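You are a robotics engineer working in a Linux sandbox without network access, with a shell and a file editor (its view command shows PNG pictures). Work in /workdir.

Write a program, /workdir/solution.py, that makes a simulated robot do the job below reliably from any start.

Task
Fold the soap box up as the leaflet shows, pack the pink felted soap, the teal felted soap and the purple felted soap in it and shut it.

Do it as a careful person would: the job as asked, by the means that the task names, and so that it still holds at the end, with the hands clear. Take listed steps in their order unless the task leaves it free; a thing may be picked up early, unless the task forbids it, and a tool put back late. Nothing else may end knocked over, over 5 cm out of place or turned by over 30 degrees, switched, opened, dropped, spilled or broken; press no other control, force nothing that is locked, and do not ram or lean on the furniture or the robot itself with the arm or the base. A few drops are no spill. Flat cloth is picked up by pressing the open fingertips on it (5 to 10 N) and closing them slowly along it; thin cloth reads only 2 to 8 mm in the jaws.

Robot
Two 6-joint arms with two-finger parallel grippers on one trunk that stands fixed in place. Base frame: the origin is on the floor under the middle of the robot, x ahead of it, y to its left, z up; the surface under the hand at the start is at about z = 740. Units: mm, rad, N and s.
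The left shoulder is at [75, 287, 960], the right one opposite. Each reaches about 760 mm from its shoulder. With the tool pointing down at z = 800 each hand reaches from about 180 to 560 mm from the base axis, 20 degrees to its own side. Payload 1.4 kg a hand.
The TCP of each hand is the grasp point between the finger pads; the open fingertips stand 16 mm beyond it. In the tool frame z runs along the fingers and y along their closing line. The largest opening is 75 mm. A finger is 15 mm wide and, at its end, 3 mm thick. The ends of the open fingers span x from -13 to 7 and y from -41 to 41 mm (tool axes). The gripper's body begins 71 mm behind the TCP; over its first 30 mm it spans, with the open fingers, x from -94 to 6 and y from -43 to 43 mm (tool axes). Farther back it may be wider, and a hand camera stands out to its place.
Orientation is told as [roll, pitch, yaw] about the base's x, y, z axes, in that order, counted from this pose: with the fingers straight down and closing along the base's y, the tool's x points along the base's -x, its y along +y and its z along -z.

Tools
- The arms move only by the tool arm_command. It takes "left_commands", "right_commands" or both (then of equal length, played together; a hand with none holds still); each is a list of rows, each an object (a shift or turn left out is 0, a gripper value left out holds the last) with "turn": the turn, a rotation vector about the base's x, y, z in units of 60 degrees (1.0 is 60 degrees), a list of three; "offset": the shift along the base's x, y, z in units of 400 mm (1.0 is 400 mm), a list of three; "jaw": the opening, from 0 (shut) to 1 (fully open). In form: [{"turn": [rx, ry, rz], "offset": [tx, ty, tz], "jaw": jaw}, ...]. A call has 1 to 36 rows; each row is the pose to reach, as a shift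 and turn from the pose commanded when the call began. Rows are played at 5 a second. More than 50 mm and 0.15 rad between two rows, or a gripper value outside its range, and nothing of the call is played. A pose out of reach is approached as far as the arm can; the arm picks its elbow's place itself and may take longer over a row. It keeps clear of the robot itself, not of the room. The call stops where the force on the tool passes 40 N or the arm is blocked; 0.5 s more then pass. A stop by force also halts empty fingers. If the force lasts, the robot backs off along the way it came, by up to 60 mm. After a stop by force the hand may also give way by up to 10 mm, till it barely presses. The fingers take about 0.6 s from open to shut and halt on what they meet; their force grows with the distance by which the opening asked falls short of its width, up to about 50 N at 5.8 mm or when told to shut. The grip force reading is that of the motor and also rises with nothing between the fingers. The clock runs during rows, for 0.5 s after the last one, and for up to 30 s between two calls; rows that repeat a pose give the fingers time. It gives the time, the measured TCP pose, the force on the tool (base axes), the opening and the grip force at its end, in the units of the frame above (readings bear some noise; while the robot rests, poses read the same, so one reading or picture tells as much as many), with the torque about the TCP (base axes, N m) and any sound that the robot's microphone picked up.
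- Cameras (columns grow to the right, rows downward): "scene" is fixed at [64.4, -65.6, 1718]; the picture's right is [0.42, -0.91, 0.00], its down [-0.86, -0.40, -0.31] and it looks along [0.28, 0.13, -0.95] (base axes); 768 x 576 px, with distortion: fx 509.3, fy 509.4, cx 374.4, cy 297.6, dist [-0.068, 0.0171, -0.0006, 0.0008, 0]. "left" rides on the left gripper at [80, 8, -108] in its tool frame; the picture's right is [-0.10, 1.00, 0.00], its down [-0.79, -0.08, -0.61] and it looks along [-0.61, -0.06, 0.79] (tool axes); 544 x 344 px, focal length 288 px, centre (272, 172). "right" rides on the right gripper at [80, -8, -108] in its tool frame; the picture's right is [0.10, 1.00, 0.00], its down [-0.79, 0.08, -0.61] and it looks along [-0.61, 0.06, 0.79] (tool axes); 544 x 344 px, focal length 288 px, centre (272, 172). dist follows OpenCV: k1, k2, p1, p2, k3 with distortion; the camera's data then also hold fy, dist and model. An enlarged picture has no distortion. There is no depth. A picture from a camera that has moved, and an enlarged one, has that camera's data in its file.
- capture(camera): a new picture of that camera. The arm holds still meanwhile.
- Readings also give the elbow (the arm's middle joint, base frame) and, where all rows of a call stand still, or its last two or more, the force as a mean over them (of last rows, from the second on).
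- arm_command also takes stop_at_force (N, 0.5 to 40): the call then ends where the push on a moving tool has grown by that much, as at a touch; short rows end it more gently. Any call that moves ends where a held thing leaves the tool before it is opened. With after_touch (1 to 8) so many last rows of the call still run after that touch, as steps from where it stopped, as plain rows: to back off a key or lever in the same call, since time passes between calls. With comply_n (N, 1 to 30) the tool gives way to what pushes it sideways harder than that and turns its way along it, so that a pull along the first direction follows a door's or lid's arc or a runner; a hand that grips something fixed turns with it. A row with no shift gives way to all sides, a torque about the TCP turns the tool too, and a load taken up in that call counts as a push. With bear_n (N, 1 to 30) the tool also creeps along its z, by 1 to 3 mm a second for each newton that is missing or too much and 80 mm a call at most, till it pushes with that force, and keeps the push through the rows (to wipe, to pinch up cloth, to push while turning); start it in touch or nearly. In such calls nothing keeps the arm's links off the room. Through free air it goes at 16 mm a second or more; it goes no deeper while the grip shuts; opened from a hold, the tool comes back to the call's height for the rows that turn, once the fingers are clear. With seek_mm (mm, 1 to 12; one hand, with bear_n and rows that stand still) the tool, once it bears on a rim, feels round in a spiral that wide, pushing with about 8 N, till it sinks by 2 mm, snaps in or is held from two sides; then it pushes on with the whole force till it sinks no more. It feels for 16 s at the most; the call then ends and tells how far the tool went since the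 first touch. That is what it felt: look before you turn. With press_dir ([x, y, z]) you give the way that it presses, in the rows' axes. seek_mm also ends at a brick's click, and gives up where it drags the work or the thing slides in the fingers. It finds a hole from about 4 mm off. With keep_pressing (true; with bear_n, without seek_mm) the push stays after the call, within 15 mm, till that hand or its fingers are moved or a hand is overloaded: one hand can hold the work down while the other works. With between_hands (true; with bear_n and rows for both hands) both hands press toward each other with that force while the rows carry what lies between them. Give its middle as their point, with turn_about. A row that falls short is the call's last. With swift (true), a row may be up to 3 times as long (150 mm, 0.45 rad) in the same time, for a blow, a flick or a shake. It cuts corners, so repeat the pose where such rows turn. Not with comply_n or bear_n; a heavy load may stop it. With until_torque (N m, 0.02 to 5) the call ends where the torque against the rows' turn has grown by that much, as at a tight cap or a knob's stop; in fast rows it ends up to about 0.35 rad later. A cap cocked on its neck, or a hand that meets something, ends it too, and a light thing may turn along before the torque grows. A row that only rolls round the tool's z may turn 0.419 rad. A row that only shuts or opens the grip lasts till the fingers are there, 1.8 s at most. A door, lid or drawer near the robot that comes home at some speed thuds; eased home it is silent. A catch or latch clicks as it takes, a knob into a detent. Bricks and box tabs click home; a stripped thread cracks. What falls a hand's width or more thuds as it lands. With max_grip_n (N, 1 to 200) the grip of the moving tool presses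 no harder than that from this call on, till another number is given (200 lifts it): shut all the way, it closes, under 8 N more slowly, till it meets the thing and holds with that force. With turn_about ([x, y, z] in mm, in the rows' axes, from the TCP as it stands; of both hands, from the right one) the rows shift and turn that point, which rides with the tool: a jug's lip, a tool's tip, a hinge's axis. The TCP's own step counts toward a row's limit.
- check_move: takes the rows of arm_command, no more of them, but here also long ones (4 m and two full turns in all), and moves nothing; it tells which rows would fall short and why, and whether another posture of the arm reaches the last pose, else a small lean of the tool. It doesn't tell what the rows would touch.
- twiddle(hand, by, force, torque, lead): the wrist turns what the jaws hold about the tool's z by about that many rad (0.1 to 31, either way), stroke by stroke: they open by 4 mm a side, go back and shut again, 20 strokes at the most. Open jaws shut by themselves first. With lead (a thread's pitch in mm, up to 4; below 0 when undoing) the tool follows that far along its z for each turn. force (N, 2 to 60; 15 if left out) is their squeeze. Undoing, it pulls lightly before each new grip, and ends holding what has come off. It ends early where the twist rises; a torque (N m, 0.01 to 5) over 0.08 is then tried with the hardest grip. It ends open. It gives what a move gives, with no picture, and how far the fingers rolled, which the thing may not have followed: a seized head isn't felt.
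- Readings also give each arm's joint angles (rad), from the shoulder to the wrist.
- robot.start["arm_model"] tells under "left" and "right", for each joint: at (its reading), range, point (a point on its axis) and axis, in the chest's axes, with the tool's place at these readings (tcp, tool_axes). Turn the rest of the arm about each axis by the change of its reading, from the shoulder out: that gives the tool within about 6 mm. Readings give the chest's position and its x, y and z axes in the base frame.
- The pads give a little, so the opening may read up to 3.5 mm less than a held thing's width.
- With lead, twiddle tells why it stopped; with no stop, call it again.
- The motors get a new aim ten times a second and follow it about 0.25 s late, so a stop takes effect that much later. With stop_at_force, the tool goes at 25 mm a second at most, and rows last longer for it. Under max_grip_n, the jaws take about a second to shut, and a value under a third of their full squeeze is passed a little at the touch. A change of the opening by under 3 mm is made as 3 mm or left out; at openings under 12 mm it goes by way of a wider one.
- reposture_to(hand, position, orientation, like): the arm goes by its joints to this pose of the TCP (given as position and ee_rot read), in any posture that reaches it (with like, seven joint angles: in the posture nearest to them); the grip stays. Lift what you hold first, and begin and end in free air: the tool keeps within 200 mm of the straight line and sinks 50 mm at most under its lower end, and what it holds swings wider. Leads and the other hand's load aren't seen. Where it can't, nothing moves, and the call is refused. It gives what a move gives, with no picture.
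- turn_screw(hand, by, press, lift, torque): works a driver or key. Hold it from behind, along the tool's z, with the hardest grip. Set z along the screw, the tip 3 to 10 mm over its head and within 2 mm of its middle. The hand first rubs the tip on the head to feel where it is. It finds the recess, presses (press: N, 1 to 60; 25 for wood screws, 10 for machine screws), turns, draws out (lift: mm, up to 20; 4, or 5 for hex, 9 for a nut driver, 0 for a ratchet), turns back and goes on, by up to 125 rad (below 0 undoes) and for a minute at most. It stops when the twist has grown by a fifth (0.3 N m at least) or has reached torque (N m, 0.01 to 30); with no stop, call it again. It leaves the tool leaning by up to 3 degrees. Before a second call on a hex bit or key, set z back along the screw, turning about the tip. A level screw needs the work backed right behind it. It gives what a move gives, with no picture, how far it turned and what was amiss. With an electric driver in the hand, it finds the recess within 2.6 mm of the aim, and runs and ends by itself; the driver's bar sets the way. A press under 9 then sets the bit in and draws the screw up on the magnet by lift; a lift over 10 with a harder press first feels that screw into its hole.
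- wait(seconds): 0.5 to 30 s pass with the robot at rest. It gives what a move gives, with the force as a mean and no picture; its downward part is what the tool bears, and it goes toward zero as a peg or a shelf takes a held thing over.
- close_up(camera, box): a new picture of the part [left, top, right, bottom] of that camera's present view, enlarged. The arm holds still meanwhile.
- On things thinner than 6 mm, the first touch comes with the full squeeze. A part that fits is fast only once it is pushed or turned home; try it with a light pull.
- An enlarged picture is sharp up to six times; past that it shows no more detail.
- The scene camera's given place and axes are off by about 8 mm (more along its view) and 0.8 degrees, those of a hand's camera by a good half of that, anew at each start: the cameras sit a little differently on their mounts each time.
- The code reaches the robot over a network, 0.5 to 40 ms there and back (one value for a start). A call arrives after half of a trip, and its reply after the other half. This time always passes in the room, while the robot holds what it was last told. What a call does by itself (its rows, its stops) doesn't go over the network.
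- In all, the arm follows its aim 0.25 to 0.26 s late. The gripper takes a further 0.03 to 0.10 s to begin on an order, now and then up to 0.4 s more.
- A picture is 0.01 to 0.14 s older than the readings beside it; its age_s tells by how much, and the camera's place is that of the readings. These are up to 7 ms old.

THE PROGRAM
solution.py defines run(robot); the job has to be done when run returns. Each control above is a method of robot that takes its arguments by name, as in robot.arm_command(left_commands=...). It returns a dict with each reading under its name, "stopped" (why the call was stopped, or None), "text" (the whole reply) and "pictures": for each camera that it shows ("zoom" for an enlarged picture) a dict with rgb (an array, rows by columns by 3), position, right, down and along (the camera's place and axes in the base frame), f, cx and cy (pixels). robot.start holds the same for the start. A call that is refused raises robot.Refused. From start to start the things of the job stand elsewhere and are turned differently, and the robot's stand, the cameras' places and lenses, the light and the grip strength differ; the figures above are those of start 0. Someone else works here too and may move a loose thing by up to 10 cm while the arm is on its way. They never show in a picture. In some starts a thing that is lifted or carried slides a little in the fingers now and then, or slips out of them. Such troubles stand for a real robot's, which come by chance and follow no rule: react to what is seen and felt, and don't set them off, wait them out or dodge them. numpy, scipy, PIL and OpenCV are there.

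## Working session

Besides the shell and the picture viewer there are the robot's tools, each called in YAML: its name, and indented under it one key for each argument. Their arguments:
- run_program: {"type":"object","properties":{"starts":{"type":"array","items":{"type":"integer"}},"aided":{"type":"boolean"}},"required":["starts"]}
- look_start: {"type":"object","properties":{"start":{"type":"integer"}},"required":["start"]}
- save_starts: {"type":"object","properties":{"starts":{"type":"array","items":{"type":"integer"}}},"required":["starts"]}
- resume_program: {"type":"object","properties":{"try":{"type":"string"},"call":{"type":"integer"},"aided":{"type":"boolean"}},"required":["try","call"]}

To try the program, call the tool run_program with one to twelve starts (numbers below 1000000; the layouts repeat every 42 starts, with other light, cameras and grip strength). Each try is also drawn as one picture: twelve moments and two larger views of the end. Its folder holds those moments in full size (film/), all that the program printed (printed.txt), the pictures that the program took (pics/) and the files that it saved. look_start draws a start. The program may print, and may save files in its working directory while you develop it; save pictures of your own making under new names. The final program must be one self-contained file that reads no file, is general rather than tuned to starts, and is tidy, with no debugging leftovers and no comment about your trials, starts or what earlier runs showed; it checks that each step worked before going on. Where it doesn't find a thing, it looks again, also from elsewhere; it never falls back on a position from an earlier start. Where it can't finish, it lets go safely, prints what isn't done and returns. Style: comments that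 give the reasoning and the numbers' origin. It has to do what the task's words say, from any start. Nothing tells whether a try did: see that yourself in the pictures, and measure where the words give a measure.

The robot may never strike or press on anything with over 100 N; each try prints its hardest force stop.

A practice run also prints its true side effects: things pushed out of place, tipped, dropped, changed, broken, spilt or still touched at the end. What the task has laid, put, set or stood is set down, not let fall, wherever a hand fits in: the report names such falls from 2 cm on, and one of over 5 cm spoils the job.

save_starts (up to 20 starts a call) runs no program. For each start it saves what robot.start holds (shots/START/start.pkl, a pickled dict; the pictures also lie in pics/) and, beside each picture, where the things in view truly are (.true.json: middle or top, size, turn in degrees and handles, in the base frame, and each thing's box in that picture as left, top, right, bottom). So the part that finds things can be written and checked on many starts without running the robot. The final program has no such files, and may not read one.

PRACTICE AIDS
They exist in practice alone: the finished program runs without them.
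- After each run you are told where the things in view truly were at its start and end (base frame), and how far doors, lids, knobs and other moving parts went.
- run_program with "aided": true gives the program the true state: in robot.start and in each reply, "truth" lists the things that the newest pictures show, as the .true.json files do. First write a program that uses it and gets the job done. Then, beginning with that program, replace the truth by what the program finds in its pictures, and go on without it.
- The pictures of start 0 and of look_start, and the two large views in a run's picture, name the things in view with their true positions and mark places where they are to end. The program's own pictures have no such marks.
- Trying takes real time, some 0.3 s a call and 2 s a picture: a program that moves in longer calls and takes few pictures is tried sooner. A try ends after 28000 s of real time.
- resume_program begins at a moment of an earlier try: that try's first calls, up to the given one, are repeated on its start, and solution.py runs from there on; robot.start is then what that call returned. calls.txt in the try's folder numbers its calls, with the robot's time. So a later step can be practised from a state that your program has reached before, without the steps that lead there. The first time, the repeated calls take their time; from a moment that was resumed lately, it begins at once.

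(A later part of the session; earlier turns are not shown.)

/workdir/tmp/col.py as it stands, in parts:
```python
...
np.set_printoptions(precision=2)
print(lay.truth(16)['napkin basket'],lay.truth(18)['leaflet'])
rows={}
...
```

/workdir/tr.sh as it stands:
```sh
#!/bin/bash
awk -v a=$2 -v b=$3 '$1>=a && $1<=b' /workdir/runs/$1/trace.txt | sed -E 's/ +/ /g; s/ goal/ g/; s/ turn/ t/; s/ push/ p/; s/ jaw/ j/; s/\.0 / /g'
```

```bash
cd /workdir && for s in 9 7; do echo == $s; grep -v 'feel' runs/096_start$s/log.txt | sed -n '/STEP 1 /,/STEP 6/p' | grep -v -e '^plan' -e '^R ' -e TEXT -e KEEP | cut -c1-130 | head -90; done
```

```text
== 9
STEP 1 the side walls
25   seen 352 161 -2   0.97 | (351 162 -2) 
51   seen 354 161 -2 near=21  0.97 | (353 161 -2) near=22
77   seen 357 161 -2 near=35  0.96 | (357 161 -2) near=36
96   seen 359 162 -2 near=72  0.86 | (358 162 -2) near=72
98   seen 358 162 -2   0.84 | (358 162 -2) 
room 1 15.2 18.9 (array([385., 155.]), -4.0)
102   seen 358 162 -2   0.86 | (358 162 -2) 
116   seen 384 155 -4 near=74  0.97 | (384 155 -4) 
119   seen 384 155 -4   0.93 | (384 155 -4) 
128 flat 152 [43.4  5.6] [17.9 19.5] (384 155 -4) near=141 NBE=-14 NFE=-14
134   seen 382 156 -4 near=86 NFE=-1 NBE=-1  0.94 | (384 155 -4) near=84 NBE=-1 NFE=-1
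145 flat 158 [38.8  5.8] [14.5 16.8] (384 155 -4) near=139 NBE=-10 NFE=-10
151   seen 383 155 -4 near=86 NFE=0 NBE=1  0.95 | (384 155 -4) near=84 NBE=0 NFE=0
162 flat 165 [33.   4.8] [ 9.8 12.8] (385 155 -4) near=138 NBE=-8 NFE=-8
168   seen 384 155 -4 near=85 NFE=0 NBE=1  0.96 | (386 154 -4) near=84 NBE=-0 NFE=-0
170   seen 385 155 -4   0.98 | (386 154 -4) 
room 8 11.9 20 (array([370., 170.]), -8.0)
174   seen 384 155 -4   0.90 | (386 154 -4) 
186   seen 368 171 -8 near=84  0.98 | (369 170 -8) 
189   seen 370 171 -8   0.98 | (369 170 -8) 
212   seen 364 172 -9 far=5  0.98 | (363 171 -9) far=5
215   seen 364 172 -9   0.97 | (363 171 -9) 
241   seen 357 174 -10 far=15  0.98 | (356 172 -10) far=16
MISHAP 257 a move was cut short
262   seen 353 175 -10 far=16  0.99 | (355 173 -10) 
265   seen 352 175 -10   0.89 | (355 173 -10) 
276 flat 152 [40.9  5.9] [15.6 19.7] (355 173 -10) near=142 NBE=-17 NFE=-17
282   seen 352 174 -10 near=86 NFE=-5 NBE=-5  0.95 | (355 173 -10) near=85 NBE=-6 NFE=-6
285   seen 354 175 -10   0.96 | (355 173 -10) 
311   seen 354 175 -11 far=28  0.95 | (353 173 -11) far=29
330   seen 355 176 -11 far=72  0.95 | (354 174 -11) far=72
341 flat 152 [46.8  5.9] [22.1 18.8] (354 174 -11) far=144 FBE=-22 FFE=-22
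347   seen 353 176 -11 far=85 FFE=-9 FBE=-10  0.95 | (353 174 -11) far=86 FBE=-9 FFE=-9
358 flat 158 [44.9  4.1] [20.1 14.4] (353 174 -11) far=145 FBE=-24 FFE=-24
364   seen 350 176 -11 far=86 FFE=-10 FBE=-10  0.96 | (351 174 -11) far=86 FBE=-10 FFE=-10
STEP 2 the far front ear
368   seen 351 175 -11   0.93 | (351 174 -11) 
386 swept [ 6.4 -0.7  3.7] (355 174 -11) far=88 FFE=152
394   seen 354 174 -12 far=86 FFE=89  0.94 | (355 174 -11) far=87 FFE=89
STEP 3 the near front ear
397   seen 354 175 -11   0.96 | (355 174 -11) 
410 swept [-4.1  3.8  2.9] (359 173 -12) near=88 NFE=164
418   seen 360 173 -12 near=83 NFE=100  0.97 | (360 173 -12) near=85 NFE=96
STEP 4 the far back ear
422   seen 359 173 -12   0.97 | (360 173 -12) 
437 swept [ 4.2 -0.   1.5] (359 173 -12) FBE=168
445   seen 359 173 -12 far=87 FBE=103  0.97 | (360 173 -12) FBE=99
STEP 5 the near back ear
448   seen 357 173 -12   0.94 | (360 173 -12) 
461 swept [-7.7  0.1 -0.8] (357 174 -11) near=88 NBE=163
469   seen 355 175 -11 near=68 NBE=96  0.90 | (356 175 -11) near=85 NBE=96
STEP 6 the front wall
== 7
STEP 1 the side walls
25   seen 488 125 32   0.96 | (487 129 32) 
51   seen 488 124 32 near=19  0.95 | (487 129 32) near=20
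77   seen 492 126 32 near=33  0.93 | (492 131 32) near=34
80   seen 493 127 32   0.97 | (492 131 32) 
99   seen 494 125 32 near=71  0.91 | (496 130 32) near=72
101   seen 492 126 32   0.84 | (496 130 32) 
room 1 14.5 20 (array([415., 125.]), -4.0)
105   seen 494 126 32   0.90 | (496 130 32) 
115   seen 415 124 -4 near=85  0.96 | (417 128 -4) 
118   seen 415 125 -4  !near=85 0.88 | (417 128 -4) 
129 flat 152 [41.5  7.4] [16.6 21.1] (417 128 -4) NBE=-11 near=140 NFE=-11
135   seen 416 124 -4 near=85 NFE=0 NBE=-1  0.93 | (418 128 -4) NBE=0 near=83 NFE=0
146 flat 158 [38.7  6.4] [14.1 17.8] (418 128 -4) NBE=-14 near=141 NFE=-14
152   seen 416 124 -4 near=85 NFE=0 NBE=0  0.93 | (418 127 -4) NBE=0 near=84 NFE=0
163 flat 165 [32.2  6.1] [ 8.8 14.3] (418 128 -4) NBE=-10 near=139 NFE=-10
169   seen 419 123 -4 near=84 NFE=-1 NBE=1  0.93 | (421 127 -4) NBE=0 near=84 NFE=0
172   seen 419 124 -4   0.93 | (421 127 -4) 
199   seen 418 124 -4 far=15  0.92 | (419 126 -4) far=16
224   seen 418 121 -4 far=29  0.93 | (419 125 -4) far=29
243   seen 415 119 -4 far=70  0.93 | (417 123 -4) far=71
254 flat 152 [45.6  1.9] [22. 15.] (416 124 -4) FBE=-13 far=141 FFE=-13
260   seen 411 120 -4 far=83 FFE=-1 FBE=-0  0.94 | (413 124 -4) FBE=-1 far=84 FFE=-1
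271 flat 158 [42.1  4.1] [17.1 14.7] (413 125 -4) FBE=-21 far=144 FFE=-21
277   seen 405 123 -4 far=86 FFE=-9 FBE=-7  0.80 | (406 127 -4) FBE=-9 far=86 FFE=-9
288 flat 165 [39.3  4.4] [15.5 12.1] (406 127 -4) FBE=-19 far=144 FFE=-18
294   seen 395 127 -4 far=86 FFE=-8 FBE=-7  0.94 | (397 131 -4) FBE=-9 far=86 FFE=-9
STEP 2 the far front ear
298   seen 394 128 -4   0.95 | (397 131 -4) 
316 swept [5.7 2.1 2.7] (397 131 -4) far=88 FFE=151
324   seen 395 127 -4 far=86 FFE=89  0.95 | (396 131 -4) far=86 FFE=89
STEP 3 the near front ear
326   seen 394 127 -4   0.97 | (396 131 -4) 
room 17 7.8 20 (array([430., 125.]), -12.0)
330   seen 392 127 -4   0.93 | (396 131 -4) 
344   seen 433 125 -12 near=84  0.88 | (434 129 -12) 
347   seen 431 126 -12   0.85 | (434 129 -12) 
361 swept [-6.1  0.6  0.6] (437 129 -12) near=87 NFE=163
369   seen 434 127 -12 near=84 NFE=103  0.85 | (439 129 -12) near=84 NFE=96
STEP 4 the far back ear
373   seen 438 126 -12  !NFE=103 0.83 | (439 129 -12) 
389 swept [2.6 1.2 2.1] (440 129 -12) FBE=162
397   seen 439 125 -12 far=87 FBE=96 !NFE=103 0.82 | (441 129 -12) FBE=95
STEP 5 the near back ear
400   seen 438 126 -12  !NFE=103 0.87 | (441 129 -12) 
416 swept [-9.3 -1.7  0.1] (438 129 -13) NBE=167 near=88
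424   seen 437 126 -12 near=84 NBE=100 !NFE=103 0.88 | (440 130 -12) NBE=99 near=85
STEP 6 the front wall
```

```bash
cd /workdir && for s in 11; do echo == $s; cat runs/096_start$s/log.txt | sed -n '/STEP 0 /,$p' | grep -v -e KEEP | cut -c1-150 | sed "s/{'along'/{a/; s/'flip'/f/; s/'lean'/l/; s/'roll'/r/" | awk '/feel/{printf "%s ",$3; next}{print}' | head -70; done;  echo == 18; cat runs/096_start18/log.txt | sed -n '/STEP 1 /,$p' | grep -v -e KEEP | cut -c1-150 | sed "s/{'along'/{a/; s/'flip'/f/; s/'lean'/l/; s/'roll'/r/" | awk '/feel/{printf "%s ",$3; next}{print}' | tail -n 32
```

```text
== 11
STEP 0 finding the blank
 edge 336.0 0.7 [732. 188.] 8
6   seen 549 94 29   0.98 | (545 94 29) 
 calibrate left 93.5 [-0.2 -0.3 -0.9 -2.7  0.1  1.6] [-16.5  -0.4  -5.2] [548.   94.7] False
 calibrate left 92.7 [-0.5 -0.2  0.  -3.5 -0.6  1.2] [-14.9  -1.1  -1.4] [548.6  96.1] False
 calibrate left 89.2 [-0.2 -0.1 -0.3 -3.  -0.5  1.9] [-14.2   0.7  -1.6] [547.5  96.9] False
 calibrate right 91.3 [ 0.1  0.2 -0.   0.1  1.  -0.1] [0.4 3.9 1.5] [547.4  95.5] False
 calibrate right 92.2 [ 0.2  0.2  0.2 -0.   1.5  0.2] [ 1.3  4.  -0. ] [547.1  95.6] False
 calibrate right 90.0 [ 0.3  0.3  0.3 -0.1  1.5  0.4] [1.3 3.2 0.3] [546.8  95.7] False
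 edge 340.0 0.7 [732. 200.] 6
STEP 1 the side walls
plan the near 18.2 left {a: 60, f: -1, l: 0, r: 20}
25   seen 547 95 29   0.93 | (545 94 29) 
-1.8 -2.3 -0.7 -0.8 7.8 R near l -1 0 9 12N,9,9 9N,8,8 4N,2,-47
49   seen 548 97 28 near=7  0.95 | (547 96 28) near=7
plan the near 19.0 left {a: 60, f: -1, l: 0, r: 20}
-2.8 -2.5 -0.7 -0.5 -0.5 -0.4 -0.0 R near l -1 0 6 7N,7,5 7N,5,2 9N,-0,-2 9N,0,-2 9N,0,-2
77   seen 551 97 28 near=8  0.95 | (550 97 28) 
plan the near 9.3 left {a: 60, f: -1, l: 0, r: 20}
1.1 -2.1 -1.1 -0.4 -0.1 -0.1 0.0 R near l -1 0 9 11N,6,6 9N,5,6 10N,0,3 10N,-0,3 10N,0,3
104   seen 554 97 28 near=15  0.95 | (554 98 28) near=16
plan the near 45.0 left {a: 60, f: -1, l: 7, r: 20}
1.3 -2.7 0.0 -0.1 0.4 -0.3 -0.0 R near l -1 7 10 11N,8,7 8N,8,6 9N,3,3 9N,3,3 9N,3,3
131   seen 559 98 28 near=21  0.97 | (558 99 28) near=22
plan the near 37.9 left {a: 60, f: -1, l: 7, r: 20}
1.7 -2.7 -0.7 0.8 -0.1 0.1 0.0 R near l -1 7 9 10N,7,6 9N,5,3 8N,-0,-1 7N,0,-1 7N,1,-1
158   seen 566 100 29 near=25  0.97 | (566 101 29) near=26
plan the near 18.9 left {a: 60, f: -1, l: 28, r: 35}
161   seen 567 101 29   0.95 | (566 101 29) 
  TEXT 168 ['stopped in row 7 (left hand): the held thing left the tool']
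MISHAP 172 a pose is out of reach
177   seen 592 110 28 near=45  0.96 | (593 110 28) 
178   seen 592 110 28  !near=45 0.96 | (593 110 28) 
room 0 -1000 12.1 None
plan the near -1000 None None
MISHAP 179 the arms have no room for the near
180   seen 592 110 28  !near=45 0.96 | (593 110 28) 
181   seen 592 110 28  !near=45 0.96 | (593 110 28) 
room 0 -1000 12.4 None
plan the near -1000 None None
MISHAP 182 the arms have no room for the near
GIVEUP the arms have no room for the near
== 18
-6.9 1.4 R near l 1 0 -46
161   seen 382 222 5 near=10  0.95 | (381 220 5) 
plan the near 14.2 left {a: 0, f: 1, l: 0, r: 35}
-8.7 0.5 R near l 1 0 -46
178   seen 379 221 4 near=10  0.95 | (377 219 4) 
MISHAP 178 the near panel does not come off the table
  TEXT 182 ['left hand out of reach, approached as far as the arm can: row 8 (row 8: joint 4 at its end (1 is at the shoulder); short by 20.0 mm and 0
186   seen 379 221 4   0.99 | (377 219 4) 
plan the near 31.7 left {a: 0, f: -1, l: 0, r: 35}
189   seen 379 221 4   0.97 | (377 219 4) 
4.6 1.0 -1.1 -0.9 -0.7 -1.3 -1.8 R near l -1 0 4 9N,3,1 7N,2,1 9N,-1,-2 6N,-1,-2 11N,-2,-4
216   seen 379 221 4 near=26  0.97 | (377 219 4) near=27
plan the near 21.2 left {a: 0, f: 1, l: 0, r: 35}
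219   seen 379 222 4   0.95 | (377 219 4) 
235   seen 381 216 4 near=70  0.91 | (379 214 4) near=71
237   seen 381 216 4   0.94 | (379 214 4) 
room 1 14.8 20 (array([385., 185.]), -4.0)
plan moving the box 40.4 left {a: 0, f: 1, l: 0, r: 35}
241   seen 381 216 4   0.91 | (379 214 4) 
253   seen 383 184 -4 near=70  0.95 | (382 183 -4) 
plan the near 16.8 left {a: 0, f: 1, l: 0, r: 35}
256   seen 383 184 -4   0.92 | (382 183 -4) 
2.3 -2.0 -1.5 268 flat 152 [38.   6.2] [15.4 19.6] (383 183 -4) near=135 NBE=-2 NFE=-2
274   seen 385 185 -4 near=79 NFE=-1 NBE=-1  0.94 | (383 183 -4) near=80
plan the near 15.4 left {a: 0, f: 1, l: 0, r: 35}
2.7 -1.4 -1.4 286 flat 158 [37.9  5.3] [13.5 16.6] (383 183 -4) near=138 NBE=-7 NFE=-7
292   seen 385 184 -4 near=81 NFE=-0 NBE=-4  0.95 | (383 183 -4) near=82 NBE=-0 NFE=-0
plan the near 15.0 left {a: 0, f: 1, l: 0, r: 35}
2.8 -1.5 -1.3 304 flat 165 [33.3  3.8] [ 9.8 11.8] (384 183 -4) near=136 NBE=-4 NFE=-4
310   seen 386 184 -4 near=81 NFE=-1 NBE=-4  0.95 | (385 183 -4) near=82 NBE=-1 NFE=-1
MISHAP 310 the near panel does not stay up
GIVEUP the near panel does not stay up
```

```bash
cd /workdir && cat runs/096_start18/log.txt | grep -v -e KEEP | cut -c1-150 | sed "s/{'along'/{a/; s/'flip'/f/; s/'lean'/l/; s/'roll'/r/" | awk '/feel/{printf "%s ",$3; next}{print}' | head -n 44; ./tr.sh 096_start18 25 48
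```

```text
STEP 0 finding the blank
 edge 180.0 0.8 [552. 268.] 0
6   seen 381 223 5   0.99 | (376 223 6) 
 calibrate left 87.3 [-0.2 -0.   0.2  1.1 -0.6  1.9] [ 6.6  2.1 -0. ] [377.8 221.7] False
 calibrate left 80.6 [ 0.3 -0.3  1.4 -0.2 -0.3  2.8] [7.1 4.6 1.9] [375.8 225.2] False
 calibrate left 91.1 [ 0.3 -0.6  1.6 -0.3 -0.2  3. ] [7.7 4.2 2.2] [376.  225.5] False
 calibrate right 89.5 [ 0.3  1.1  0.7  3.5 -0.4  0.5] [19.2 -2.8  6.8] [377.2 225. ] False
 calibrate right 85.7 [ 0.3  1.2  0.6  3.3 -0.3  0.2] [17.7 -2.1  8.2] [377.5 225.3] False
 calibrate right 84.0 [-0.   0.6 -1.8  6.4 -0.   0.1] [18.1 -0.3 -8.1] [376.6 225.9] False
 edge 180.0 0.9 [548. 272.] 0
STEP 1 the side walls
plan the near 32.0 left {a: 0, f: -1, l: 0, r: 35}
25   seen 377 225 6   0.97 | (376 223 6) 
-2.1 0.2 -0.1 1.5 R near l -1 0 11 8N,9,10 35N,5,-47
46   seen 383 227 7 near=4  0.97 | (383 225 6) near=4
plan the near 13.2 left {a: 0, f: 1, l: 0, r: 35}
49   seen 383 228 7   0.94 | (383 225 6) 
-1.9 0.0 0.4 0.4 0.3 5.0 R near l 1 0 11 12N,9,11 8N,8,10 7N,2,2 10N,0,-47
74   seen 387 228 6 near=9  0.95 | (387 226 6) near=11
plan the near 17.1 left {a: 0, f: 1, l: 0, r: 35}
-3.3 0.8 -0.6 0.1 0.5   TEXT 91 ['stopped in row 3 (left hand): the force on the tool passed its limit at 40 N (the readings are from after the stop)']
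MISHAP 93 a move was cut short
98   seen 390 229 6 near=13  0.98 | (390 226 6) near=15
plan the near 20.4 left {a: 0, f: 1, l: 0, r: 35}
101   seen 391 229 6   0.95 | (390 226 6) 
-1.6 0.0 0.1 -1.2 -0.1 -0.6 -1.1 R near l 1 0 10 0N,1,3 0N,9,3 0N,13,3 0N,13,5 0N,13,4
127   seen 405 227 7 near=15  0.89 | (404 226 7) near=17
plan the near 31.0 left {a: 0, f: 1, l: 0, r: 35}
-6.7 1.0 R near l 1 0 -45
144   seen 392 225 6 near=10  0.95 | (391 224 6) near=12
plan the near 22.1 left {a: 0, f: 1, l: 0, r: 35}
-6.9 1.4 R near l 1 0 -46
161   seen 382 222 5 near=10  0.95 | (381 220 5) 
plan the near 14.2 left {a: 0, f: 1, l: 0, r: 35}
-8.7 0.5 R near l 1 0 -46
178   seen 379 221 4 near=10  0.95 | (377 219 4) 
MISHAP 178 the near panel does not come off the table
  TEXT 182 ['left hand out of reach, approached as far as the arm can: row 8 (row 8: joint 4 at its end (1 is at the shoulder); short by 20.0 mm and 0
186   seen 379 221 4   0.99 | (377 219 4) 
plan the near 31.7 left {a: 0, f: -1, l: 0, r: 35}
189   seen 379 221 4   0.97 | (377 219 4) 
4.6 1.0 -1.1 -0.9 -0.7 -1.3 -1.8 R near l -1 0 4 9N,3,1 7N,2,1 9N,-1,-2 6N,-1,-2 11N,-2,-4
216   seen 379 221 4 near=26  0.97 | (377 219 4) near=27
plan the near 21.2 left {a: 0, f: 1, l: 0, r: 35}
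26 prise l g -71.5 -0 9 off -2.1 1.2 -1.5 t 0.3 0.3 0 F 0 0 0 p -0.2 -0.2 1.4 j 69/69.1 0N |3|
31 prise l g -92.2 -0 1.4 off -1.3 -0.9 2.1 t -0.1 0.2 -0.2 F 0 0 -4 p 1 0.6 -7.5 j 69/68.9 0N |12|
32 feel l g -92.3 0.2 1.4 off 0.1 -1.4 0.7 t -0.3 0.1 -0.2 F 0 0 -4 p 0.3 0.3 -5.2 j 69/68.9 0N |5|
33 prise l g -92.3 0.2 1.4 off -1.1 -0.5 0.3 t -0.2 0.4 -0.1 F 0 0 -4 p 0.4 0.2 -4.9 j 61/60.9 0N |3|
34 prise l g -87.8 0.2 1.9 off -0.7 0.1 -0.2 t -0.2 0.4 -0 F 3 -0 -22 p 3 -0 -22 j 61/60.9 0N |25|
35 prise l g -87.8 0.2 1.9 off 0 -0.6 0.4 t -0.4 0.2 -0 F 3 -0 -22 p 3.1 0 -22.5 j 0/57.8 12N |24|
36 prise l g -76.8 0.2 2.8 off -0.4 -0.3 0.1 t 0.5 0.3 -0.1 F 3 -0 -22 p 3 0.2 -22.1 j 0/57.1 8N |23|
38 prise l g -76.8 0.2 3.1 off 4 -0.5 -1.5 t -0.2 -0.6 -0.2 F 3 -0 -22 p 2.7 -0.3 -20.5 j 0/40.9 0N |18|
40 prise l g -53.1 -4.4 -0.5 off 0.7 1.6 1.3 t 0.3 0.1 0.3 F 0 0 0 p -0.1 -0.2 -1 j 0/0 35N |5|
41 prise l g -53.1 -4.4 -0.5 off -7.6 5.2 5.6 t 1.2 1.9 0.9 F 0 0 0 p 1.1 0.1 -4.9 j 61/60.9 0N |2|
42 prise l g -80.6 0.2 8 off -3.1 1.9 -0.6 t 0.4 0.3 -0.1 F 0 0 0 p 0.3 -0.2 0.6 j 61/61.1 0N |2|
43 draw_out l g -105.9 1.9 69 off 1.9 -0.1 0.8 t 0 0 0.1 F 0 0 0 p -0.3 0 -0.7 j 61/61.1 0N |3|
```

```bash
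cd /workdir && ./tr.sh 096_start18 78 92; echo; ./tr.sh 096_start18 102 142
```

```text
80 prise l g -92 -0 1.4 off 0.2 -0.4 3.3 t -0 0.1 -0 F 0 0 -4 p 1.3 -1.6 -10.8 j 68/68.9 0N |16|
81 feel l g -92.2 0 1.4 off 1.1 -0.2 1.1 t 0.2 -0.1 0.2 F 0 0 -4 p 0.3 -0.4 -5.8 j 68/68.9 0N |4|
82 prise l g -92.2 0 1.4 off -2.6 0.2 0.5 t -0 0.1 0.2 F 0 0 -4 p 0.7 -0.5 -6.4 j 60/59.8 0N |5|
83 prise l g -87.8 0 1.9 off -2.8 0.9 -0.8 t 0 0.7 0.5 F 3 -0 -22 p 3 -0 -21.9 j 60/59.6 0N |24|
84 prise l g -87.7 0 1.9 off -1.7 1.4 -0.3 t 0.2 0.6 0.6 F 3 -0 -22 p 2.8 0 -21.3 j 0/54.4 15N |24|
85 prise l g -79.7 0 2.8 off 0.7 0.8 0.6 t 0.4 0.5 0.4 F 3 -0 -22 p 2.8 -0.2 -22.7 j 0/53.5 10N |26|
87 prise l g -79.7 0 3.1 off 0 2.1 -0.1 t 0.5 0.5 0.4 F 3 -0 -22 p 2.8 -0.3 -22.2 j 0/48.3 9N |24|
89 prise l g -79.7 0 3.3 off -2.1 2.3 -0.5 t 0.5 1 0.2 F 3 -0 -22 p 2.8 -0.2 -21.7 j 0/46.2 7N |23|

102 prise l g -71.5 0 9 off -2.7 0.2 -1.7 t 0.1 0.3 -0.2 F 0 0 0 p -0.3 0.5 2 j 68/69.1 0N |2|
107 prise l g -91.8 -0 1.4 off -0.9 0.2 1.6 t 0.1 0.1 -0.3 F 0 0 -4 p 0.8 -0.9 -7.6 j 68/68.9 0N |10|
108 prise l g -91.8 0 1.4 off -1.5 0 -0 t 0.1 0.4 -0.4 F 0 0 -4 p 0.8 -0.8 -7.4 j 60/60.1 1N |9|
109 prise l g -87.5 0 1.9 off -1.2 0.8 -0 t -0 0.4 0.1 F 3 -0 -22 p 3.1 -0.3 -22.7 j 60/59.8 0N |23|
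110 prise l g -87.5 0 1.9 off -0 0.5 0.2 t -0.1 0.2 0.2 F 3 -0 -22 p 3 -0.2 -22.5 j 0/55.9 8N |24|
111 prise l g -77.4 0 2.8 off -0.6 1.4 -0.1 t 0.5 0.3 0.1 F 3 -0 -22 p 2.9 -0.2 -22.3 j 0/52.7 7N |25|
113 prise l g -77.4 0 3.1 off 2.3 -1.1 1.2 t 0 -0.9 0.2 F 3 -0 -22 p 3.2 -0.1 -23.1 j 0/48.7 0N |9|
115 prise l g -77.4 0 3.3 off 6.7 -2 0.1 t -0.3 -2 0.5 F 3 -0 -22 p 3 -0 -22.3 j 0/48.3 0N |11|
117 prise l g -77.4 0 3.6 off 5.8 -2.5 0.6 t -0.1 -1.8 0.5 F 3 -0 -22 p 3 0 -22.8 j 0/50.4 0N |15|
119 prise l g -77.4 0 3.9 off 5.5 -2.8 1.1 t -0.6 -1.8 0.8 F 3 -0 -22 p 2.8 -0.1 -23.2 j 0/50 0N |18|
121 prise l g -71.3 -2.4 3.8 off -4.1 -20.7 20.8 t -5.5 1.4 2.2 F 0 0 0 p -0.6 2.5 -7.7 j 0/51 0N |4|
122 prise l g -71.3 -2.4 3.8 off -3.8 -20.8 21.4 t -5.6 1.3 2.1 F 0 0 0 p -0.7 2.4 -8 j 60/60.1 0N |3|
123 prise l g -80.5 0 8 off -3.1 -22.8 21.7 t -6.2 1.3 -0.1 F 0 0 0 p 1.3 0.3 -14.9 j 60/60.1 0N |5|
124 draw_out l g -104.5 -18.8 91.3 off -2.4 -21.7 23.3 t -6.1 1.1 -0 F 0 0 0 p 0 1 -10.7 j 60/60.1 0N |5|
128 prise l g -71.5 0 9 off -6 -22.3 21.4 t -5.3 1.5 -2.2 F 0 0 0 p 8.1 -3.9 -25.7 j 67/69.1 0N |3|
133 prise l g -91.7 0 1.4 off -26.9 -5.7 6.7 t -2.6 5.7 -0.3 F 0 0 -4 p 4.5 -2.4 -19.7 j 67/69.1 0N |1|
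134 feel l g -91.9 0.1 1.4 off -22.1 -6.3 12.2 t -3.1 4.2 -0.5 F 0 0 -4 p 5.5 -4.7 -26.8 j 67/69.1 0N |3|
135 prise l g -91.9 0.1 1.4 off -23.9 -5.7 12.1 t -3 4.7 -0.5 F 0 0 -4 p 5.6 -4.8 -27.1 j 59/59 0N |1|
136 prise l g -87.6 0.1 1.9 off -35.5 8.9 -1 t 0.9 6.5 0.1 F 3 0 -22 p 5.4 -2.7 -33.6 j 59/59 0N |5|
137 prise l g -87.6 0.1 1.9 off -38 14 -2.8 t 2 7 0.5 F 3 0 -22 p 4.9 -2.6 -31.5 j 0/0 0N |1|
138 prise l g -125.5 14.1 -0.9 off -9.8 -17.3 19.8 t -5.5 2.1 -0.4 F 0 0 0 p 3.9 -3.8 -26.6 j 0/0 0N |4|
139 prise l g -125.5 14.1 -0.9 off -10 -16.9 20.7 t -5.6 2.1 -0.6 F 0 0 0 p 4 -4.3 -28.1 j 59/59 0N |2|
140 prise l g -80.7 0.1 8 off -1.2 -18.2 21.8 t -5.9 1.1 0.5 F 0 0 0 p 1.1 -0.7 -14.7 j 59/59 0N |6|
141 draw_out l g -102.7 -14.6 91.3 off 0.5 -19.6 22.7 t -6.1 0.8 0.2 F 0 0 0 p -0.3 0.5 -10.4 j 59/59 0N |3|
```

```bash
cd /workdir && ls runs/096_start18 | head -20; grep -E '^ *(9[0-4]|11[0-4]|12[01])[ :.]' runs/096_start18/calls.txt | cut -c1-330
```

```text
calls.txt
film
film.png
log.txt
pics
printed.txt
s0.pkl
solution.py
trace.txt
v0006.pkl
v0025.pkl
v0046.pkl
v0049.pkl
v0074.pkl
v0098.pkl
v0101.pkl
v0127.pkl
v0144.pkl
v0161.pkl
v0178.pkl
90 163.7 s wait
91 164.8 s arm_command
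92 165.6 s reposture_to
93 166.3 s reposture_to
94 167.0 s arm_command
110 193.1 s arm_command
111 194.5 s arm_command
112 195.2 s wait
113 196.3 s arm_command
114 199.4 s wait
120 212.3 s wait
121 213.8 s arm_command
```

```bash
cd /workdir && cat runs/096_start7/log.txt | grep -v feel | sed -n '/STEP 6 /,$p' | cut -c1-175 | sed "s/{'along'/{a/; s/'flip'/f/; s/'lean'/l/; s/'roll'/r/; s/ !top=90 !inner=90//" | grep -v -e 'roll ' -e 'left the tool' -e '^plan the [tfn]' | head -n 130
```

```text
STEP 6 the front wall
427   seen 437 126 -12  !NFE=103 0.87 | (440 130 -12) 
R top l -1 0 11 13N,9,10 10N,8,10 7N,8,9 8N,-2,-2 13N,-4,-5
457   seen 440 130 -13 top=12 !NFE=103 !inner=0 0.86 | (443 136 -13) top=3 inner=11
R top l -1 0 7 10N,6,4 8N,6,4 8N,5,2 8N,1,-2 9N,-2,-6
487   seen 442 134 -12 top=21 !NFE=103 !inner=0 0.86 | (445 138 -12) inner=23
R top l -1 0 7 8N,7,5 7N,7,3 8N,5,-1 7N,2,-4 7N,-4,-12
513   seen 448 140 -13 top=38 !NFE=103 !inner=0 0.86 | (450 144 -13) inner=39
517   seen 450 142 -13  !NFE=103 !top=38 !inner=0 0.90 | (450 144 -13) 
536 carried (450 144 -13) front=78 top=1 inner=13
KEEP rolled call 565 cpu 33
577 ridge 20 [-74.5 -88.8  56.6] (448 143 -13 tilt 1) top=58 far=88
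579 jaws 7 (448 143 -13 tilt 1) top=60 inner=120
581 jaws 12 (448 143 -13) top=70 inner=104
584 ridge 28 [-75.3 -88.5  53.4] (448 143 -13) 
586 jaws 7 (448 143 -13) near=88 inner=110
  TEXT 587 ['heard: click, click']
588 jaws 12 (448 143 -13) top=87 inner=94
595   seen 445 140 -13 front=86 top=90 inner=90  0.88 | (448 143 -13) 
KEEP s6 call 595 cpu 34
STEP 7 the back wall
599   seen 447 140 -13   0.89 | (448 143 -13) 
R flap l 1 -7 13 9N,12,13 12N,10,10 8N,11,10 8N,10,8 8N,9,6
625   seen 445 135 -13 flap=23  0.89 | (447 138 -13) flap=22
plan the back wall 14.7 left [{a: 0, f: 1, l: -15, r: 35}, [88, 10, 10]] {'tilt': 30, 'away': -90, 'spin': 150}
643 back up (447 137 -13) back=89 lid=9 flap=2
651   seen 446 134 -13 back=5 lid=-0 flap=43  0.89 | (447 137 -13) back=6 lid=-1 flap=42
KEEP s7 call 651 cpu 36
STEP 8 the near wing
654   seen 444 134 -13   0.89 | (447 137 -13) 
R near wing l 1 0 13 14N,9,12 11N,8,12 10N,6,9 7N,5,8 6N,6,8
680   seen 443 131 -14 NW=19  0.89 | (447 137 -14) NW=18
R near wing l 1 0 13 12N,9,12 14N,8,10 9N,6,7 8N,3,5 8N,3,5
706   seen 443 126 -15 NW=30  0.89 | (448 134 -16) NW=31
708   seen 443 124 -15   0.89 | (448 134 -16) 
room 1 9.1 20 (array([415., 125.]), -4.0)
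plan moving the box 31.5 left {a: 0, f: 1, l: 0, r: 35}
712   seen 443 123 -16   0.86 | (448 134 -16) 
728   seen 417 123 -4 near=86  0.86 | (420 134 -4) back=8
731   seen 416 123 -4   0.85 | (420 134 -4) 
750   seen 422 125 -5 NW=71  0.85 | (426 134 -5) NW=71
753   seen 422 125 -5   0.84 | (426 134 -5) 
765 flat 160 [36.3  6.4] [16.4 13.5] (426 135 -5 tilt 7) NW=158
771   seen 421 127 -5 NW=95  0.86 | (426 134 -5) NW=94
KEEP s8 call 771 cpu 42
STEP 9 the far wing
774   seen 423 123 -5   0.90 | (426 134 -5) 
R far wing l 1 0 14 8N,12,13 14N,12,12 8N,11,11 7N,10,9 7N,7,5
800   seen 419 121 -4 FW=26  0.88 | (422 134 -4) FW=23
816   seen 416 125 -4 FW=73  0.88 | (420 137 -4) FW=73
827 flat 160 [35.9  3.7] [16.1 10.8] (419 138 -4 tilt 8) FW=153
833   seen 415 123 -4 FW=91  0.66 | (418 137 -4) FW=91
KEEP s9 call 833 cpu 44
STEP 10 the flap
plan the lid 14.7 left [{a: 0, f: 1, l: 0, r: 35}, [55, 6.875, 43.875]] {'tilt': 30, 'away': -90, 'spin': 150}
836   seen 417 122 -5   0.88 | (418 137 -4) 
857 lid up (418 137 -4) lid=6 flap=72
864   seen 417 131 -4 back=7 lid=1 flap=74  0.88 | (418 137 -4) lid=-1 flap=74
KEEP s10 call 864 cpu 46
STEP 11 packing the soaps
plan the pink soap 18.7 right {f: 1, l: -24, 'rolls': (0, 0), 'turned': 0}
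  soap pink 65.4 [ 468. -187.] 97.5 expected [ 468. -192.] 95.0 [([469.0, -190.0, 755.0], -84.0)]
880   seen 416 133 -4   0.87 | (418 137 -4) 
  soap pink 73.6 [375.4 103.7] 85.0 expected [376.4 106.7] 85.7 [([375.0, 106.0, 838.0], -95.0)]
  soap pink 63.0 [378.1 108.2] 85.0 expected [379.1 109.2] 85.7 [([378.0, 108.0, 754.0], -95.0)]
plan the pink soap 19.2 left {f: 1, l: 0, 'rolls': (0, 0), 'turned': 0}
  soap pink 79.1 [374.  96.] 85.0 expected [377. 105.] 85.0 [([378.0, 108.0, 754.0], -95.0)]
907   seen 415 127 -4   0.85 | (418 137 -4) 
  soap pink 75.9 [417.8 184.1] -2.5 expected [419.8 184.1] -4.2 [([422.0, 195.0, 834.0], 176.0)]
  soap pink 39.7 [414.1 160.2] 12.5 expected [418.1 176.2] -4.2 [([415.0, 175.0, 767.0], 177.0)]
plan the pink soap 18.8 left {f: -1, l: 0, 'rolls': (0, 0), 'turned': 180}
  soap pink 43.4 [414. 158.] 190.0 expected [415. 175.] 165.0 [([415.0, 175.0, 767.0], 177.0)]
plan the pink soap 19.1 left {f: 1, l: 0, 'rolls': (0, 0), 'turned': 0}
  soap pink 43.3 [417. 156.] 20.0 expected [418. 171.] -2.5 [([416.0, 172.0, 767.0], -171.0)]
plan the pink soap 18.4 left {f: 1, l: 0, 'rolls': (0, 0), 'turned': 0}
  soap pink 43.6 [419. 155.] 0.0 expected [419. 168.] 7.5 [([418.0, 168.0, 767.0], -161.0)]
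plan the pink soap 18.7 left {f: -1, l: 0, 'rolls': (0, 0), 'turned': 180}
  soap pink 41.7 [417. 151.] 195.0 expected [419. 168.] 170.0 [([417.0, 168.0, 767.0], 180.0)]
plan the pink soap 18.5 left {f: 1, l: 0, 'rolls': (0, 0), 'turned': 0}
  soap pink 44.4 [419. 150.] -5.0 expected [419. 164.] 0.0 [([418.0, 164.0, 767.0], -166.0)]
plan the pink soap 18.4 left {f: -1, l: 0, 'rolls': (0, 0), 'turned': 180}
  soap pink 44.2 [418. 150.] 162.5 expected [419. 163.] 162.5 [([418.0, 162.0, 767.0], 175.0)]
plan the pink soap 18.7 left {f: -1, l: 0, 'rolls': (0, 0), 'turned': 180}
  soap pink 43.2 [416. 146.] 142.5 expected [418. 161.] 147.5 [([418.0, 161.0, 767.0], 162.0)]
plan the pink soap 18.8 left {f: -1, l: 0, 'rolls': (0, 0), 'turned': 180}
  soap pink 43.9 [413. 146.] 122.5 expected [416. 162.] 125.0 [([415.0, 161.0, 767.0], 142.0)]
plan the pink soap 18.5 left {f: -1, l: 0, 'rolls': (0, 0), 'turned': 180}
  soap pink 37.8 [422. 136.] 140.0 expected [415. 161.] 137.5 [([415.0, 161.0, 767.0], 122.0)]
plan the pink soap 18.9 left {f: -1, l: 0, 'rolls': (0, 0), 'turned': 180}
  soap pink 37.6 [416. 134.] 122.5 expected [409. 160.] 152.5 [([408.0, 160.0, 767.0], 140.0)]
MISHAP 1047 the soaps will not go in
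1052   seen 411 136 -5   0.86 | (412 135 -5) near=92 far=92
plan the pink soap 18.6 left {f: -1, l: 0, 'rolls': (0, 0), 'turned': 180}
  soap pink 37.6 [416. 135.] 122.5 expected [409. 160.] 152.5 [([408.0, 160.0, 767.0], 140.0)]
plan the pink soap 18.8 left {f: -1, l: 0, 'rolls': (0, 0), 'turned': 180}
  soap pink 37.5 [416. 132.] 130.0 expected [409. 161.] 152.5 [([408.0, 160.0, 767.0], 140.0)]
plan the pink soap 19.1 left {f: -1, l: 0, 'rolls': (0, 0), 'turned': 180}
  soap pink 37.5 [414. 134.] 150.0 expected [405. 158.] 147.5 [([404.0, 158.0, 767.0], 133.0)]
plan the pink soap 19.2 left {f: -1, l: 0, 'rolls': (0, 0), 'turned': 180}
  soap pink 38.2 [409. 133.] 132.5 expected [400. 156.] 162.5 [([399.0, 156.0, 767.0], 149.0)]
plan the pink soap 19.2 left {f: -1, l: 0, 'rolls': (0, 0), 'turned': 180}
  soap pink 38.0 [408. 132.] 132.5 expected [400. 157.] 162.5 [([399.0, 156.0, 767.0], 149.0)]
plan the pink soap 19.2 left {f: -1, l: 0, 'rolls': (0, 0), 'turned': 180}
  soap pink 37.8 [408. 133.] 132.5 expected [400. 156.] 162.5 [([399.0, 156.0, 767.0], 149.0)]
plan the pink soap 19.2 left {f: -1, l: 0, 'rolls': (0, 0), 'turned': 180}
  soap pink 37.8 [408. 133.] 132.5 expected [400. 156.] 162.5 [([399.0, 156.0, 767.0], 149.0)]
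plan the pink soap 19.2 left {f: -1, l: 0, 'rolls': (0, 0), 'turned': 180}
  soap pink 38.0 [408. 133.] 132.5 expected [400. 156.] 162.5 [([399.0, 156.0, 767.0], 149.0)]
plan the pink soap 19.2 left {f: -1, l: 0, 'rolls': (0, 0), 'turned': 180}
  soap pink 37.9 [408. 132.] 135.0 expected [400. 156.] 162.5 [([399.0, 156.0, 767.0], 149.0)]
plan the pink soap 19.2 left {f: -1, l: 0, 'rolls': (0, 0), 'turned': 180}
  soap pink 38.1 [408. 134.] 132.5 expected [400. 156.] 162.5 [([399.0, 156.0, 767.0], 149.0)]
plan the pink soap 19.2 left {f: -1, l: 0, 'rolls': (0, 0), 'turned': 180}
  soap pink 38.0 [408. 133.] 132.5 expected [400. 156.] 162.5 [([399.0, 156.0, 767.0], 149.0)]
plan the pink soap 19.2 left {f: -1, l: 0, 'rolls': (0, 0), 'turned': 180}
  soap pink 37.6 [408. 132.] 132.5 expected [400. 156.] 162.5 [([399.0, 156.0, 767.0], 149.0)]
MISHAP 1138 the soaps will not go in
1143   seen 409 135 -5   0.86 | (411 134 -5) 
plan the pink soap 19.2 left {f: -1, l: 0, 'rolls': (0, 0), 'turned': 180}
  soap pink 38.1 [408. 133.] 132.5 expected [400. 156.] 162.5 [([399.0, 156.0, 767.0], 149.0)]
plan the pink soap 19.2 left {f: -1, l: 0, 'rolls': (0, 0), 'turned': 180}
  soap pink 37.9 [408. 132.] 132.5 expected [400. 156.] 162.5 [([399.0, 156.0, 767.0], 149.0)]
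plan the pink soap 19.2 left {f: -1, l: 0, 'rolls': (0, 0), 'turned': 180}
  soap pink 38.2 [407. 133.] 132.5 expected [400. 156.] 162.5 [([399.0, 156.0, 767.0], 149.0)]
plan the pink soap 19.2 left {f: -1, l: 0, 'rolls': (0, 0), 'turned': 180}
  soap pink 37.8 [408. 133.] 132.5 expected [400. 156.] 162.5 [([399.0, 156.0, 767.0], 149.0)]
plan the pink soap 19.2 left {f: -1, l: 0, 'rolls': (0, 0), 'turned': 180}
  soap pink 37.7 [408. 132.] 132.5 expected [400. 156.] 162.5 [([399.0, 156.0, 767.0], 149.0)]
plan the pink soap 19.2 left {f: -1, l: 0, 'rolls': (0, 0), 'turned': 180}
  soap pink 38.1 [408. 133.] 132.5 expected [400. 156.] 162.5 [([399.0, 156.0, 767.0], 149.0)]
```

```bash
cd /workdir && cat src/c_find.py; cat ed.py; ls shots | wc -l; cat lay.py | head -30
```

```text
# ---------------------------------------------------------------- finding things

# Colours as the logarithms of red and of blue over green, after the white balance.
CHROMA = {"bench": (-0.2, -0.12), "card": (0.17, -0.33), "paper": (0.06, -0.1),
          "pink": (0.31, 0.08), "teal": (-0.43, -0.02), "purple": (0.2, 0.32)}
SOAPS = ("pink", "teal", "purple")
SOAP_SIZE = vec(74, 48, 23)
Spot = namedtuple("Spot", "quality xy yaw")


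class Map:
    """A view redrawn on the level plane at height z, in cells of `step` mm; rows run along x."""

    def __init__(self, view, centre, half, step, z=TABLE):
        self.eye, self.z, self.step, self.corner = view.p, z, step, vec(*centre) - half
        axes = [np.arange(c, c + 2 * h + 1, step) for c, h in zip(self.corner, half)]
        px = view.project(np.stack(np.meshgrid(*axes, [z], indexing="ij"), -1)[:, :, 0])
        self.seen = view.shows(px)
        rgb = np.log(np.nan_to_num([view.sample(view.rgb[..., k], px) for k in range(3)]) + 2)
        self.distance = {name: np.hypot(rgb[0] - rgb[1] - r, rgb[2] - rgb[1] - b) for name, (r, b) in CHROMA.items()}

    def likeness(self, colour):
        """1 where this colour is the nearest; 0 where another is or nothing is seen."""
        others = np.min([d for name, d in self.distance.items() if name != colour], 0)
        return np.clip(0.5 + (np.minimum(others, 0.25) - self.distance[colour]) / 0.1, 0, 1) * self.seen

    def shadow(self, x):
        """Where the camera sees these points on the plane."""
        return (self.eye + (x - self.eye) * (self.z - self.eye[2]) / (x[:, 2:] - self.eye[2]))[:, :2]

    def outlines(self, box):
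        return [self.shadow(np.c_[PANELS[name][3], np.zeros(len(PANELS[name][3]))] @ R.T + t)
                for name, (R, t) in box.placed().items()]

    def drawn(self, polygons, corner, shape):
        image = np.zeros(shape, np.float32)
        for polygon in polygons:
            cv2.fillPoly(image, [np.rint((polygon - corner)[:, ::-1] / self.step * 8).astype(np.int32)], 1, shift=3)
        return image

    def search(self, colour, yaws, outlines, rim, bench_before=False):
        """The best place for a shape of this colour with a rim (mm) of other colours round it, or of bench before it.

        `outlines` gives the shape's polygons about its origin for a yaw.
        """
        own = self.likeness(colour).astype(np.float32)
        wrong = 1 - self.likeness("bench").astype(np.float32) if bench_before else own
        ring = cv2.getStructuringElement(cv2.MORPH_ELLIPSE, (2 * int(rim / self.step) + 1,) * 2)
        ring[:len(ring) // 2] *= not bench_before
        best = Spot(-2, None, None)
        for yaw in yaws:
            polygons = outlines(yaw)
            n = int((abs(np.vstack(polygons)).max() + rim) / self.step) + 2
            shape = self.drawn(polygons, -n * self.step, (2 * n + 1,) * 2)
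            border = cv2.dilate(shape, ring) - shape
            fit = (cv2.filter2D(own, -1, shape / shape.sum(), borderType=cv2.BORDER_CONSTANT)
                   - cv2.filter2D(wrong, -1, border / border.sum()))
            if fit.max() > best.quality:
                best = Spot(fit.max(), self.corner + self.step * vec(*np.unravel_index(fit.argmax(), fit.shape)), yaw)
        return best


def bench_map(view):
    return Map(view, (480, 100), (380, 640), 4)


def rectangle(low, high, yaw):
    corners = vec(low, (high[0], low[1]), high, (low[0], high[1]))
    return corners @ turn(EZ, yaw)[:2, :2].T


def find_box(view, box):
    """Searches the bench for the card, folded as `box` is."""
    bench = bench_map(view)
    return bench.search("card", range(-180, 180, 3),
                        lambda yaw: [outline - box.xy for outline in bench.outlines(Box(box.xy, yaw, box.angles))], 14)


def bare_bench(view):
    """The cells of the bench's map that a view shows green; a hand's view counts within 450 mm."""
    bench = bench_map(view)
    green = cv2.medianBlur((bench.likeness("bench") > 0.5).astype(np.uint8), 5) > 0
    x, y = np.indices(green.shape) * bench.step + (bench.corner - view.p[:2])[:, None, None]
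    return green & ((view.q is None) | (np.hypot(x, y) < 450))


def bench_edge(view, bare):
    """The x of the bench's near edge, which runs along y. Where it is hidden, green begins later."""
    bench = bench_map(view)
    return bench.corner[0] + bench.step * np.percentile([column.argmax() for column in bare.T if column.sum() > 12], 12)


def free_bench(view, box, bare):
    """A function that tells how far points are from other things on the bench, of which more is known to be `bare`."""
    bench = bench_map(view)
    free = bare | bare_bench(view) | (cv2.dilate(bench.drawn(bench.outlines(box), bench.corner, bare.shape), np.ones((7, 7))) > 0)
    edge = int((view.edge - bench.corner[0]) / bench.step)
    free[:edge + 12] |= ~bench.seen[:edge + 12]
    free[:edge + 5] = True
    distance = cv2.distanceTransform(cv2.medianBlur(free.astype(np.uint8), 5), cv2.DIST_L2, 3) * bench.step
    return lambda x: map_coordinates(distance, ((x[:, :2] - bench.corner) / bench.step).T, order=1, mode="nearest")


def find_leaflet(view):
    """Finds the middle of the leaflet's foot: a strip of paper 420 mm long with bench before it."""
    return Map(view, (680, 140), (240, 500), 4).search(
        "paper", range(-16, 17, 2), lambda yaw: [rectangle((0, -210), (16, 210), yaw)], 24, bench_before=True)


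def leaflet_spheres(spot):
    """The leaflet is 297 mm high and its top leans back by 65 mm."""
    x = vec(*itertools.product(np.linspace(0, 1, 15), np.linspace(-215, 215, 21)))
    x = np.c_[65 * x[:, 0], x[:, 1], 297 * x[:, 0]] @ turn(EZ, spot.yaw).T + [*spot.xy, TABLE]
    return np.c_[x, np.full(len(x), 8)]


def find_soap(view, colour, z, near=None):
    """Searches for a soap whose middle is at height z: on all the bench, or within 120 mm of `near`."""
    ring = np.array([(x * a, y * b) for x, y in ((37, 12), (34, 20), (26, 24)) for a in (-1, 1) for b in (-1, 1)])
    # It is rounded like a pebble: widest at half height.
    pebble = np.vstack([np.c_[ring * k, np.full(len(ring), h)] for k, h in ((1, -3), (1, 3), (0.85, 10))])

    def search(area, at, yaws):
        def outlines(yaw):
            points = area.shadow(pebble @ turn(EZ, yaw).T + [*at, z]) - at
            return [cv2.convexHull(points.astype(np.float32))[:, 0]]

        return area.search(colour, yaws, outlines, 8)

    area = Map(view, (480, -80), (380, 560), 4, z) if near is None else Map(view, near, (160, 160), 4, z)
    rough = search(area, area.corner + vec(*area.seen.shape) * 2, range(0, 180, 15))
    return search(Map(view, rough.xy, (60, 60), 1, z), rough.xy, rough.yaw + np.arange(-20, 21, 2.5))
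import re
def sub(f,a,b):
    f='/workdir/src/'+[x for x in __import__('os').listdir('/workdir/src') if x.startswith(f)][0] if len(f)==1 else f
    s=open(f).read();assert s.count(a)==1,(f,s.count(a),a[:60]);open(f,'w').write(s.replace(a,b))
def fn(f,name,new):
    """replace a top-level def/class (or method with indent) by new text"""
    f='/workdir/src/'+[x for x in __import__('os').listdir('/workdir/src') if x.startswith(f)][0]
    s=open(f).read();m=re.search(r'^( *)(def|class) '+name+r'\b.*?\n(?=\n+(?:\1)?\S|\Z)',s,re.S|re.M);assert m,name
    ind=m.group(1);start=m.start();lines=s[start:].split('\n');k=1
    while k<len(lines) and (not lines[k].strip() or lines[k].startswith(ind+' ')): k+=1
    while not lines[k-1].strip(): k-=1
    rest='\n'.join(lines[k:])
    open(f,'w').write(s[:start]+(new.strip('\n')+'\n'+rest if new else rest.lstrip('\n')))
102
import json,glob,numpy as np
def truth(s):
    T={}
    for f in glob.glob(f'/workdir/shots/{s}/pics/*.true.json'):
        d=json.load(open(f))
        for t in (d if isinstance(d,list) else d.get('things',d)): T[t['name']]=t
    return T
if __name__=='__main__':
  names=set()
  for s in range(42):
    T=truth(s);names|=set(T)
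    g=lambda n:(T[n]['centre'][:2],T[n].get('yaw')) if n in T else None
    f=lambda x:'   ?          ' if x is None else '%4d %4d %4d'%(*x[0],x[1])
    print(s,'|',f(g('soap box')),'|',f(g('soap tray')),'|',[ (k,f(g(k))) for k in T if 'soap' not in k])
  print(names)
```

```bash
cd /workdir && python3 lay.py | cut -c1-175 | sed "s/napkin basket/nb/; s/leaflet/lf/; s/'//g" | head -42; ls runs/096_start24/pics | tail -4
```

```text
0 |  305  120    0 |  382 -178  -91 | []
1 |  519  224   12 |  492 -188 -173 | []
2 |  417  170   13 |  349 -188  177 | []
3 |  380  135   21 |  308 -279   13 | []
4 |  302   13  -21 |  386 -264  -83 | []
5 |  396  147  -29 |    ?           | []
6 |  403  215   20 |  431 -108  -68 | []
7 |  487  129   32 |    ?           | []
8 |  384   -4   -4 |    ?           | []
9 |  351  162   -2 |  448 -131 -104 | []
10 |  384  286   -6 |  361  -46  -82 | []
11 |  545   94   29 |  492 -277   11 | []
12 |  430   87    3 |  365 -247    0 | []
13 |  420  207    7 |    ?           | []
14 |  487   94  -12 |  398 -317    6 | []
15 |  345  225  -24 |    ?           | []
16 |  538  225   16 |    ?           | [(nb,  670 -410  -90)]
17 |  477  161    7 |  594 -145   87 | []
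18 |  376  223    6 |    ?           | [(lf,  601  267  -90)]
19 |  413  176   -7 |  411 -172  161 | []
20 |  387   31   33 |  335 -252  -95 | []
21 |  307  229   -4 |  314 -170 -172 | []
22 |  472  132   21 |  409 -266  161 | []
23 |  373   82   27 |  273 -284  174 | []
24 |  389  152   15 |  265 -165  159 | [(lf,  600  202  -84)]
25 |  388  188   -5 |    ?           | []
26 |  326  199  -13 |    ?           | []
27 |  475   64   13 |    ?           | []
28 |  393   34    3 |    ?           | []
29 |  406   71    9 |    ?           | []
30 |  346   91    2 |  343 -200  -97 | []
31 |  363  178  -10 |    ?           | [(nb,  570 -460  -90)]
32 |  350  131    1 |  398 -144   86 | [(nb,  520 -410  -90)]
33 |  429   10  -19 |    ?           | []
34 |  384  141    9 |  330 -239 -165 | []
35 |  421   87   14 |  351 -204   60 | []
36 |  423  169   26 |  405 -201  172 | []
37 |  422  200    9 |    ?           | [(lf,  650  205  -91)]
38 |  407  160   40 |  385 -136 -100 | []
39 |  448  188    7 |  469 -126  -99 | []
40 |  418  165   11 |    ?           | []
41 |  467  166    2 |  542 -155  -85 | []
257_zoom.json
257_zoom.png
258_scene.json
258_scene.png
```

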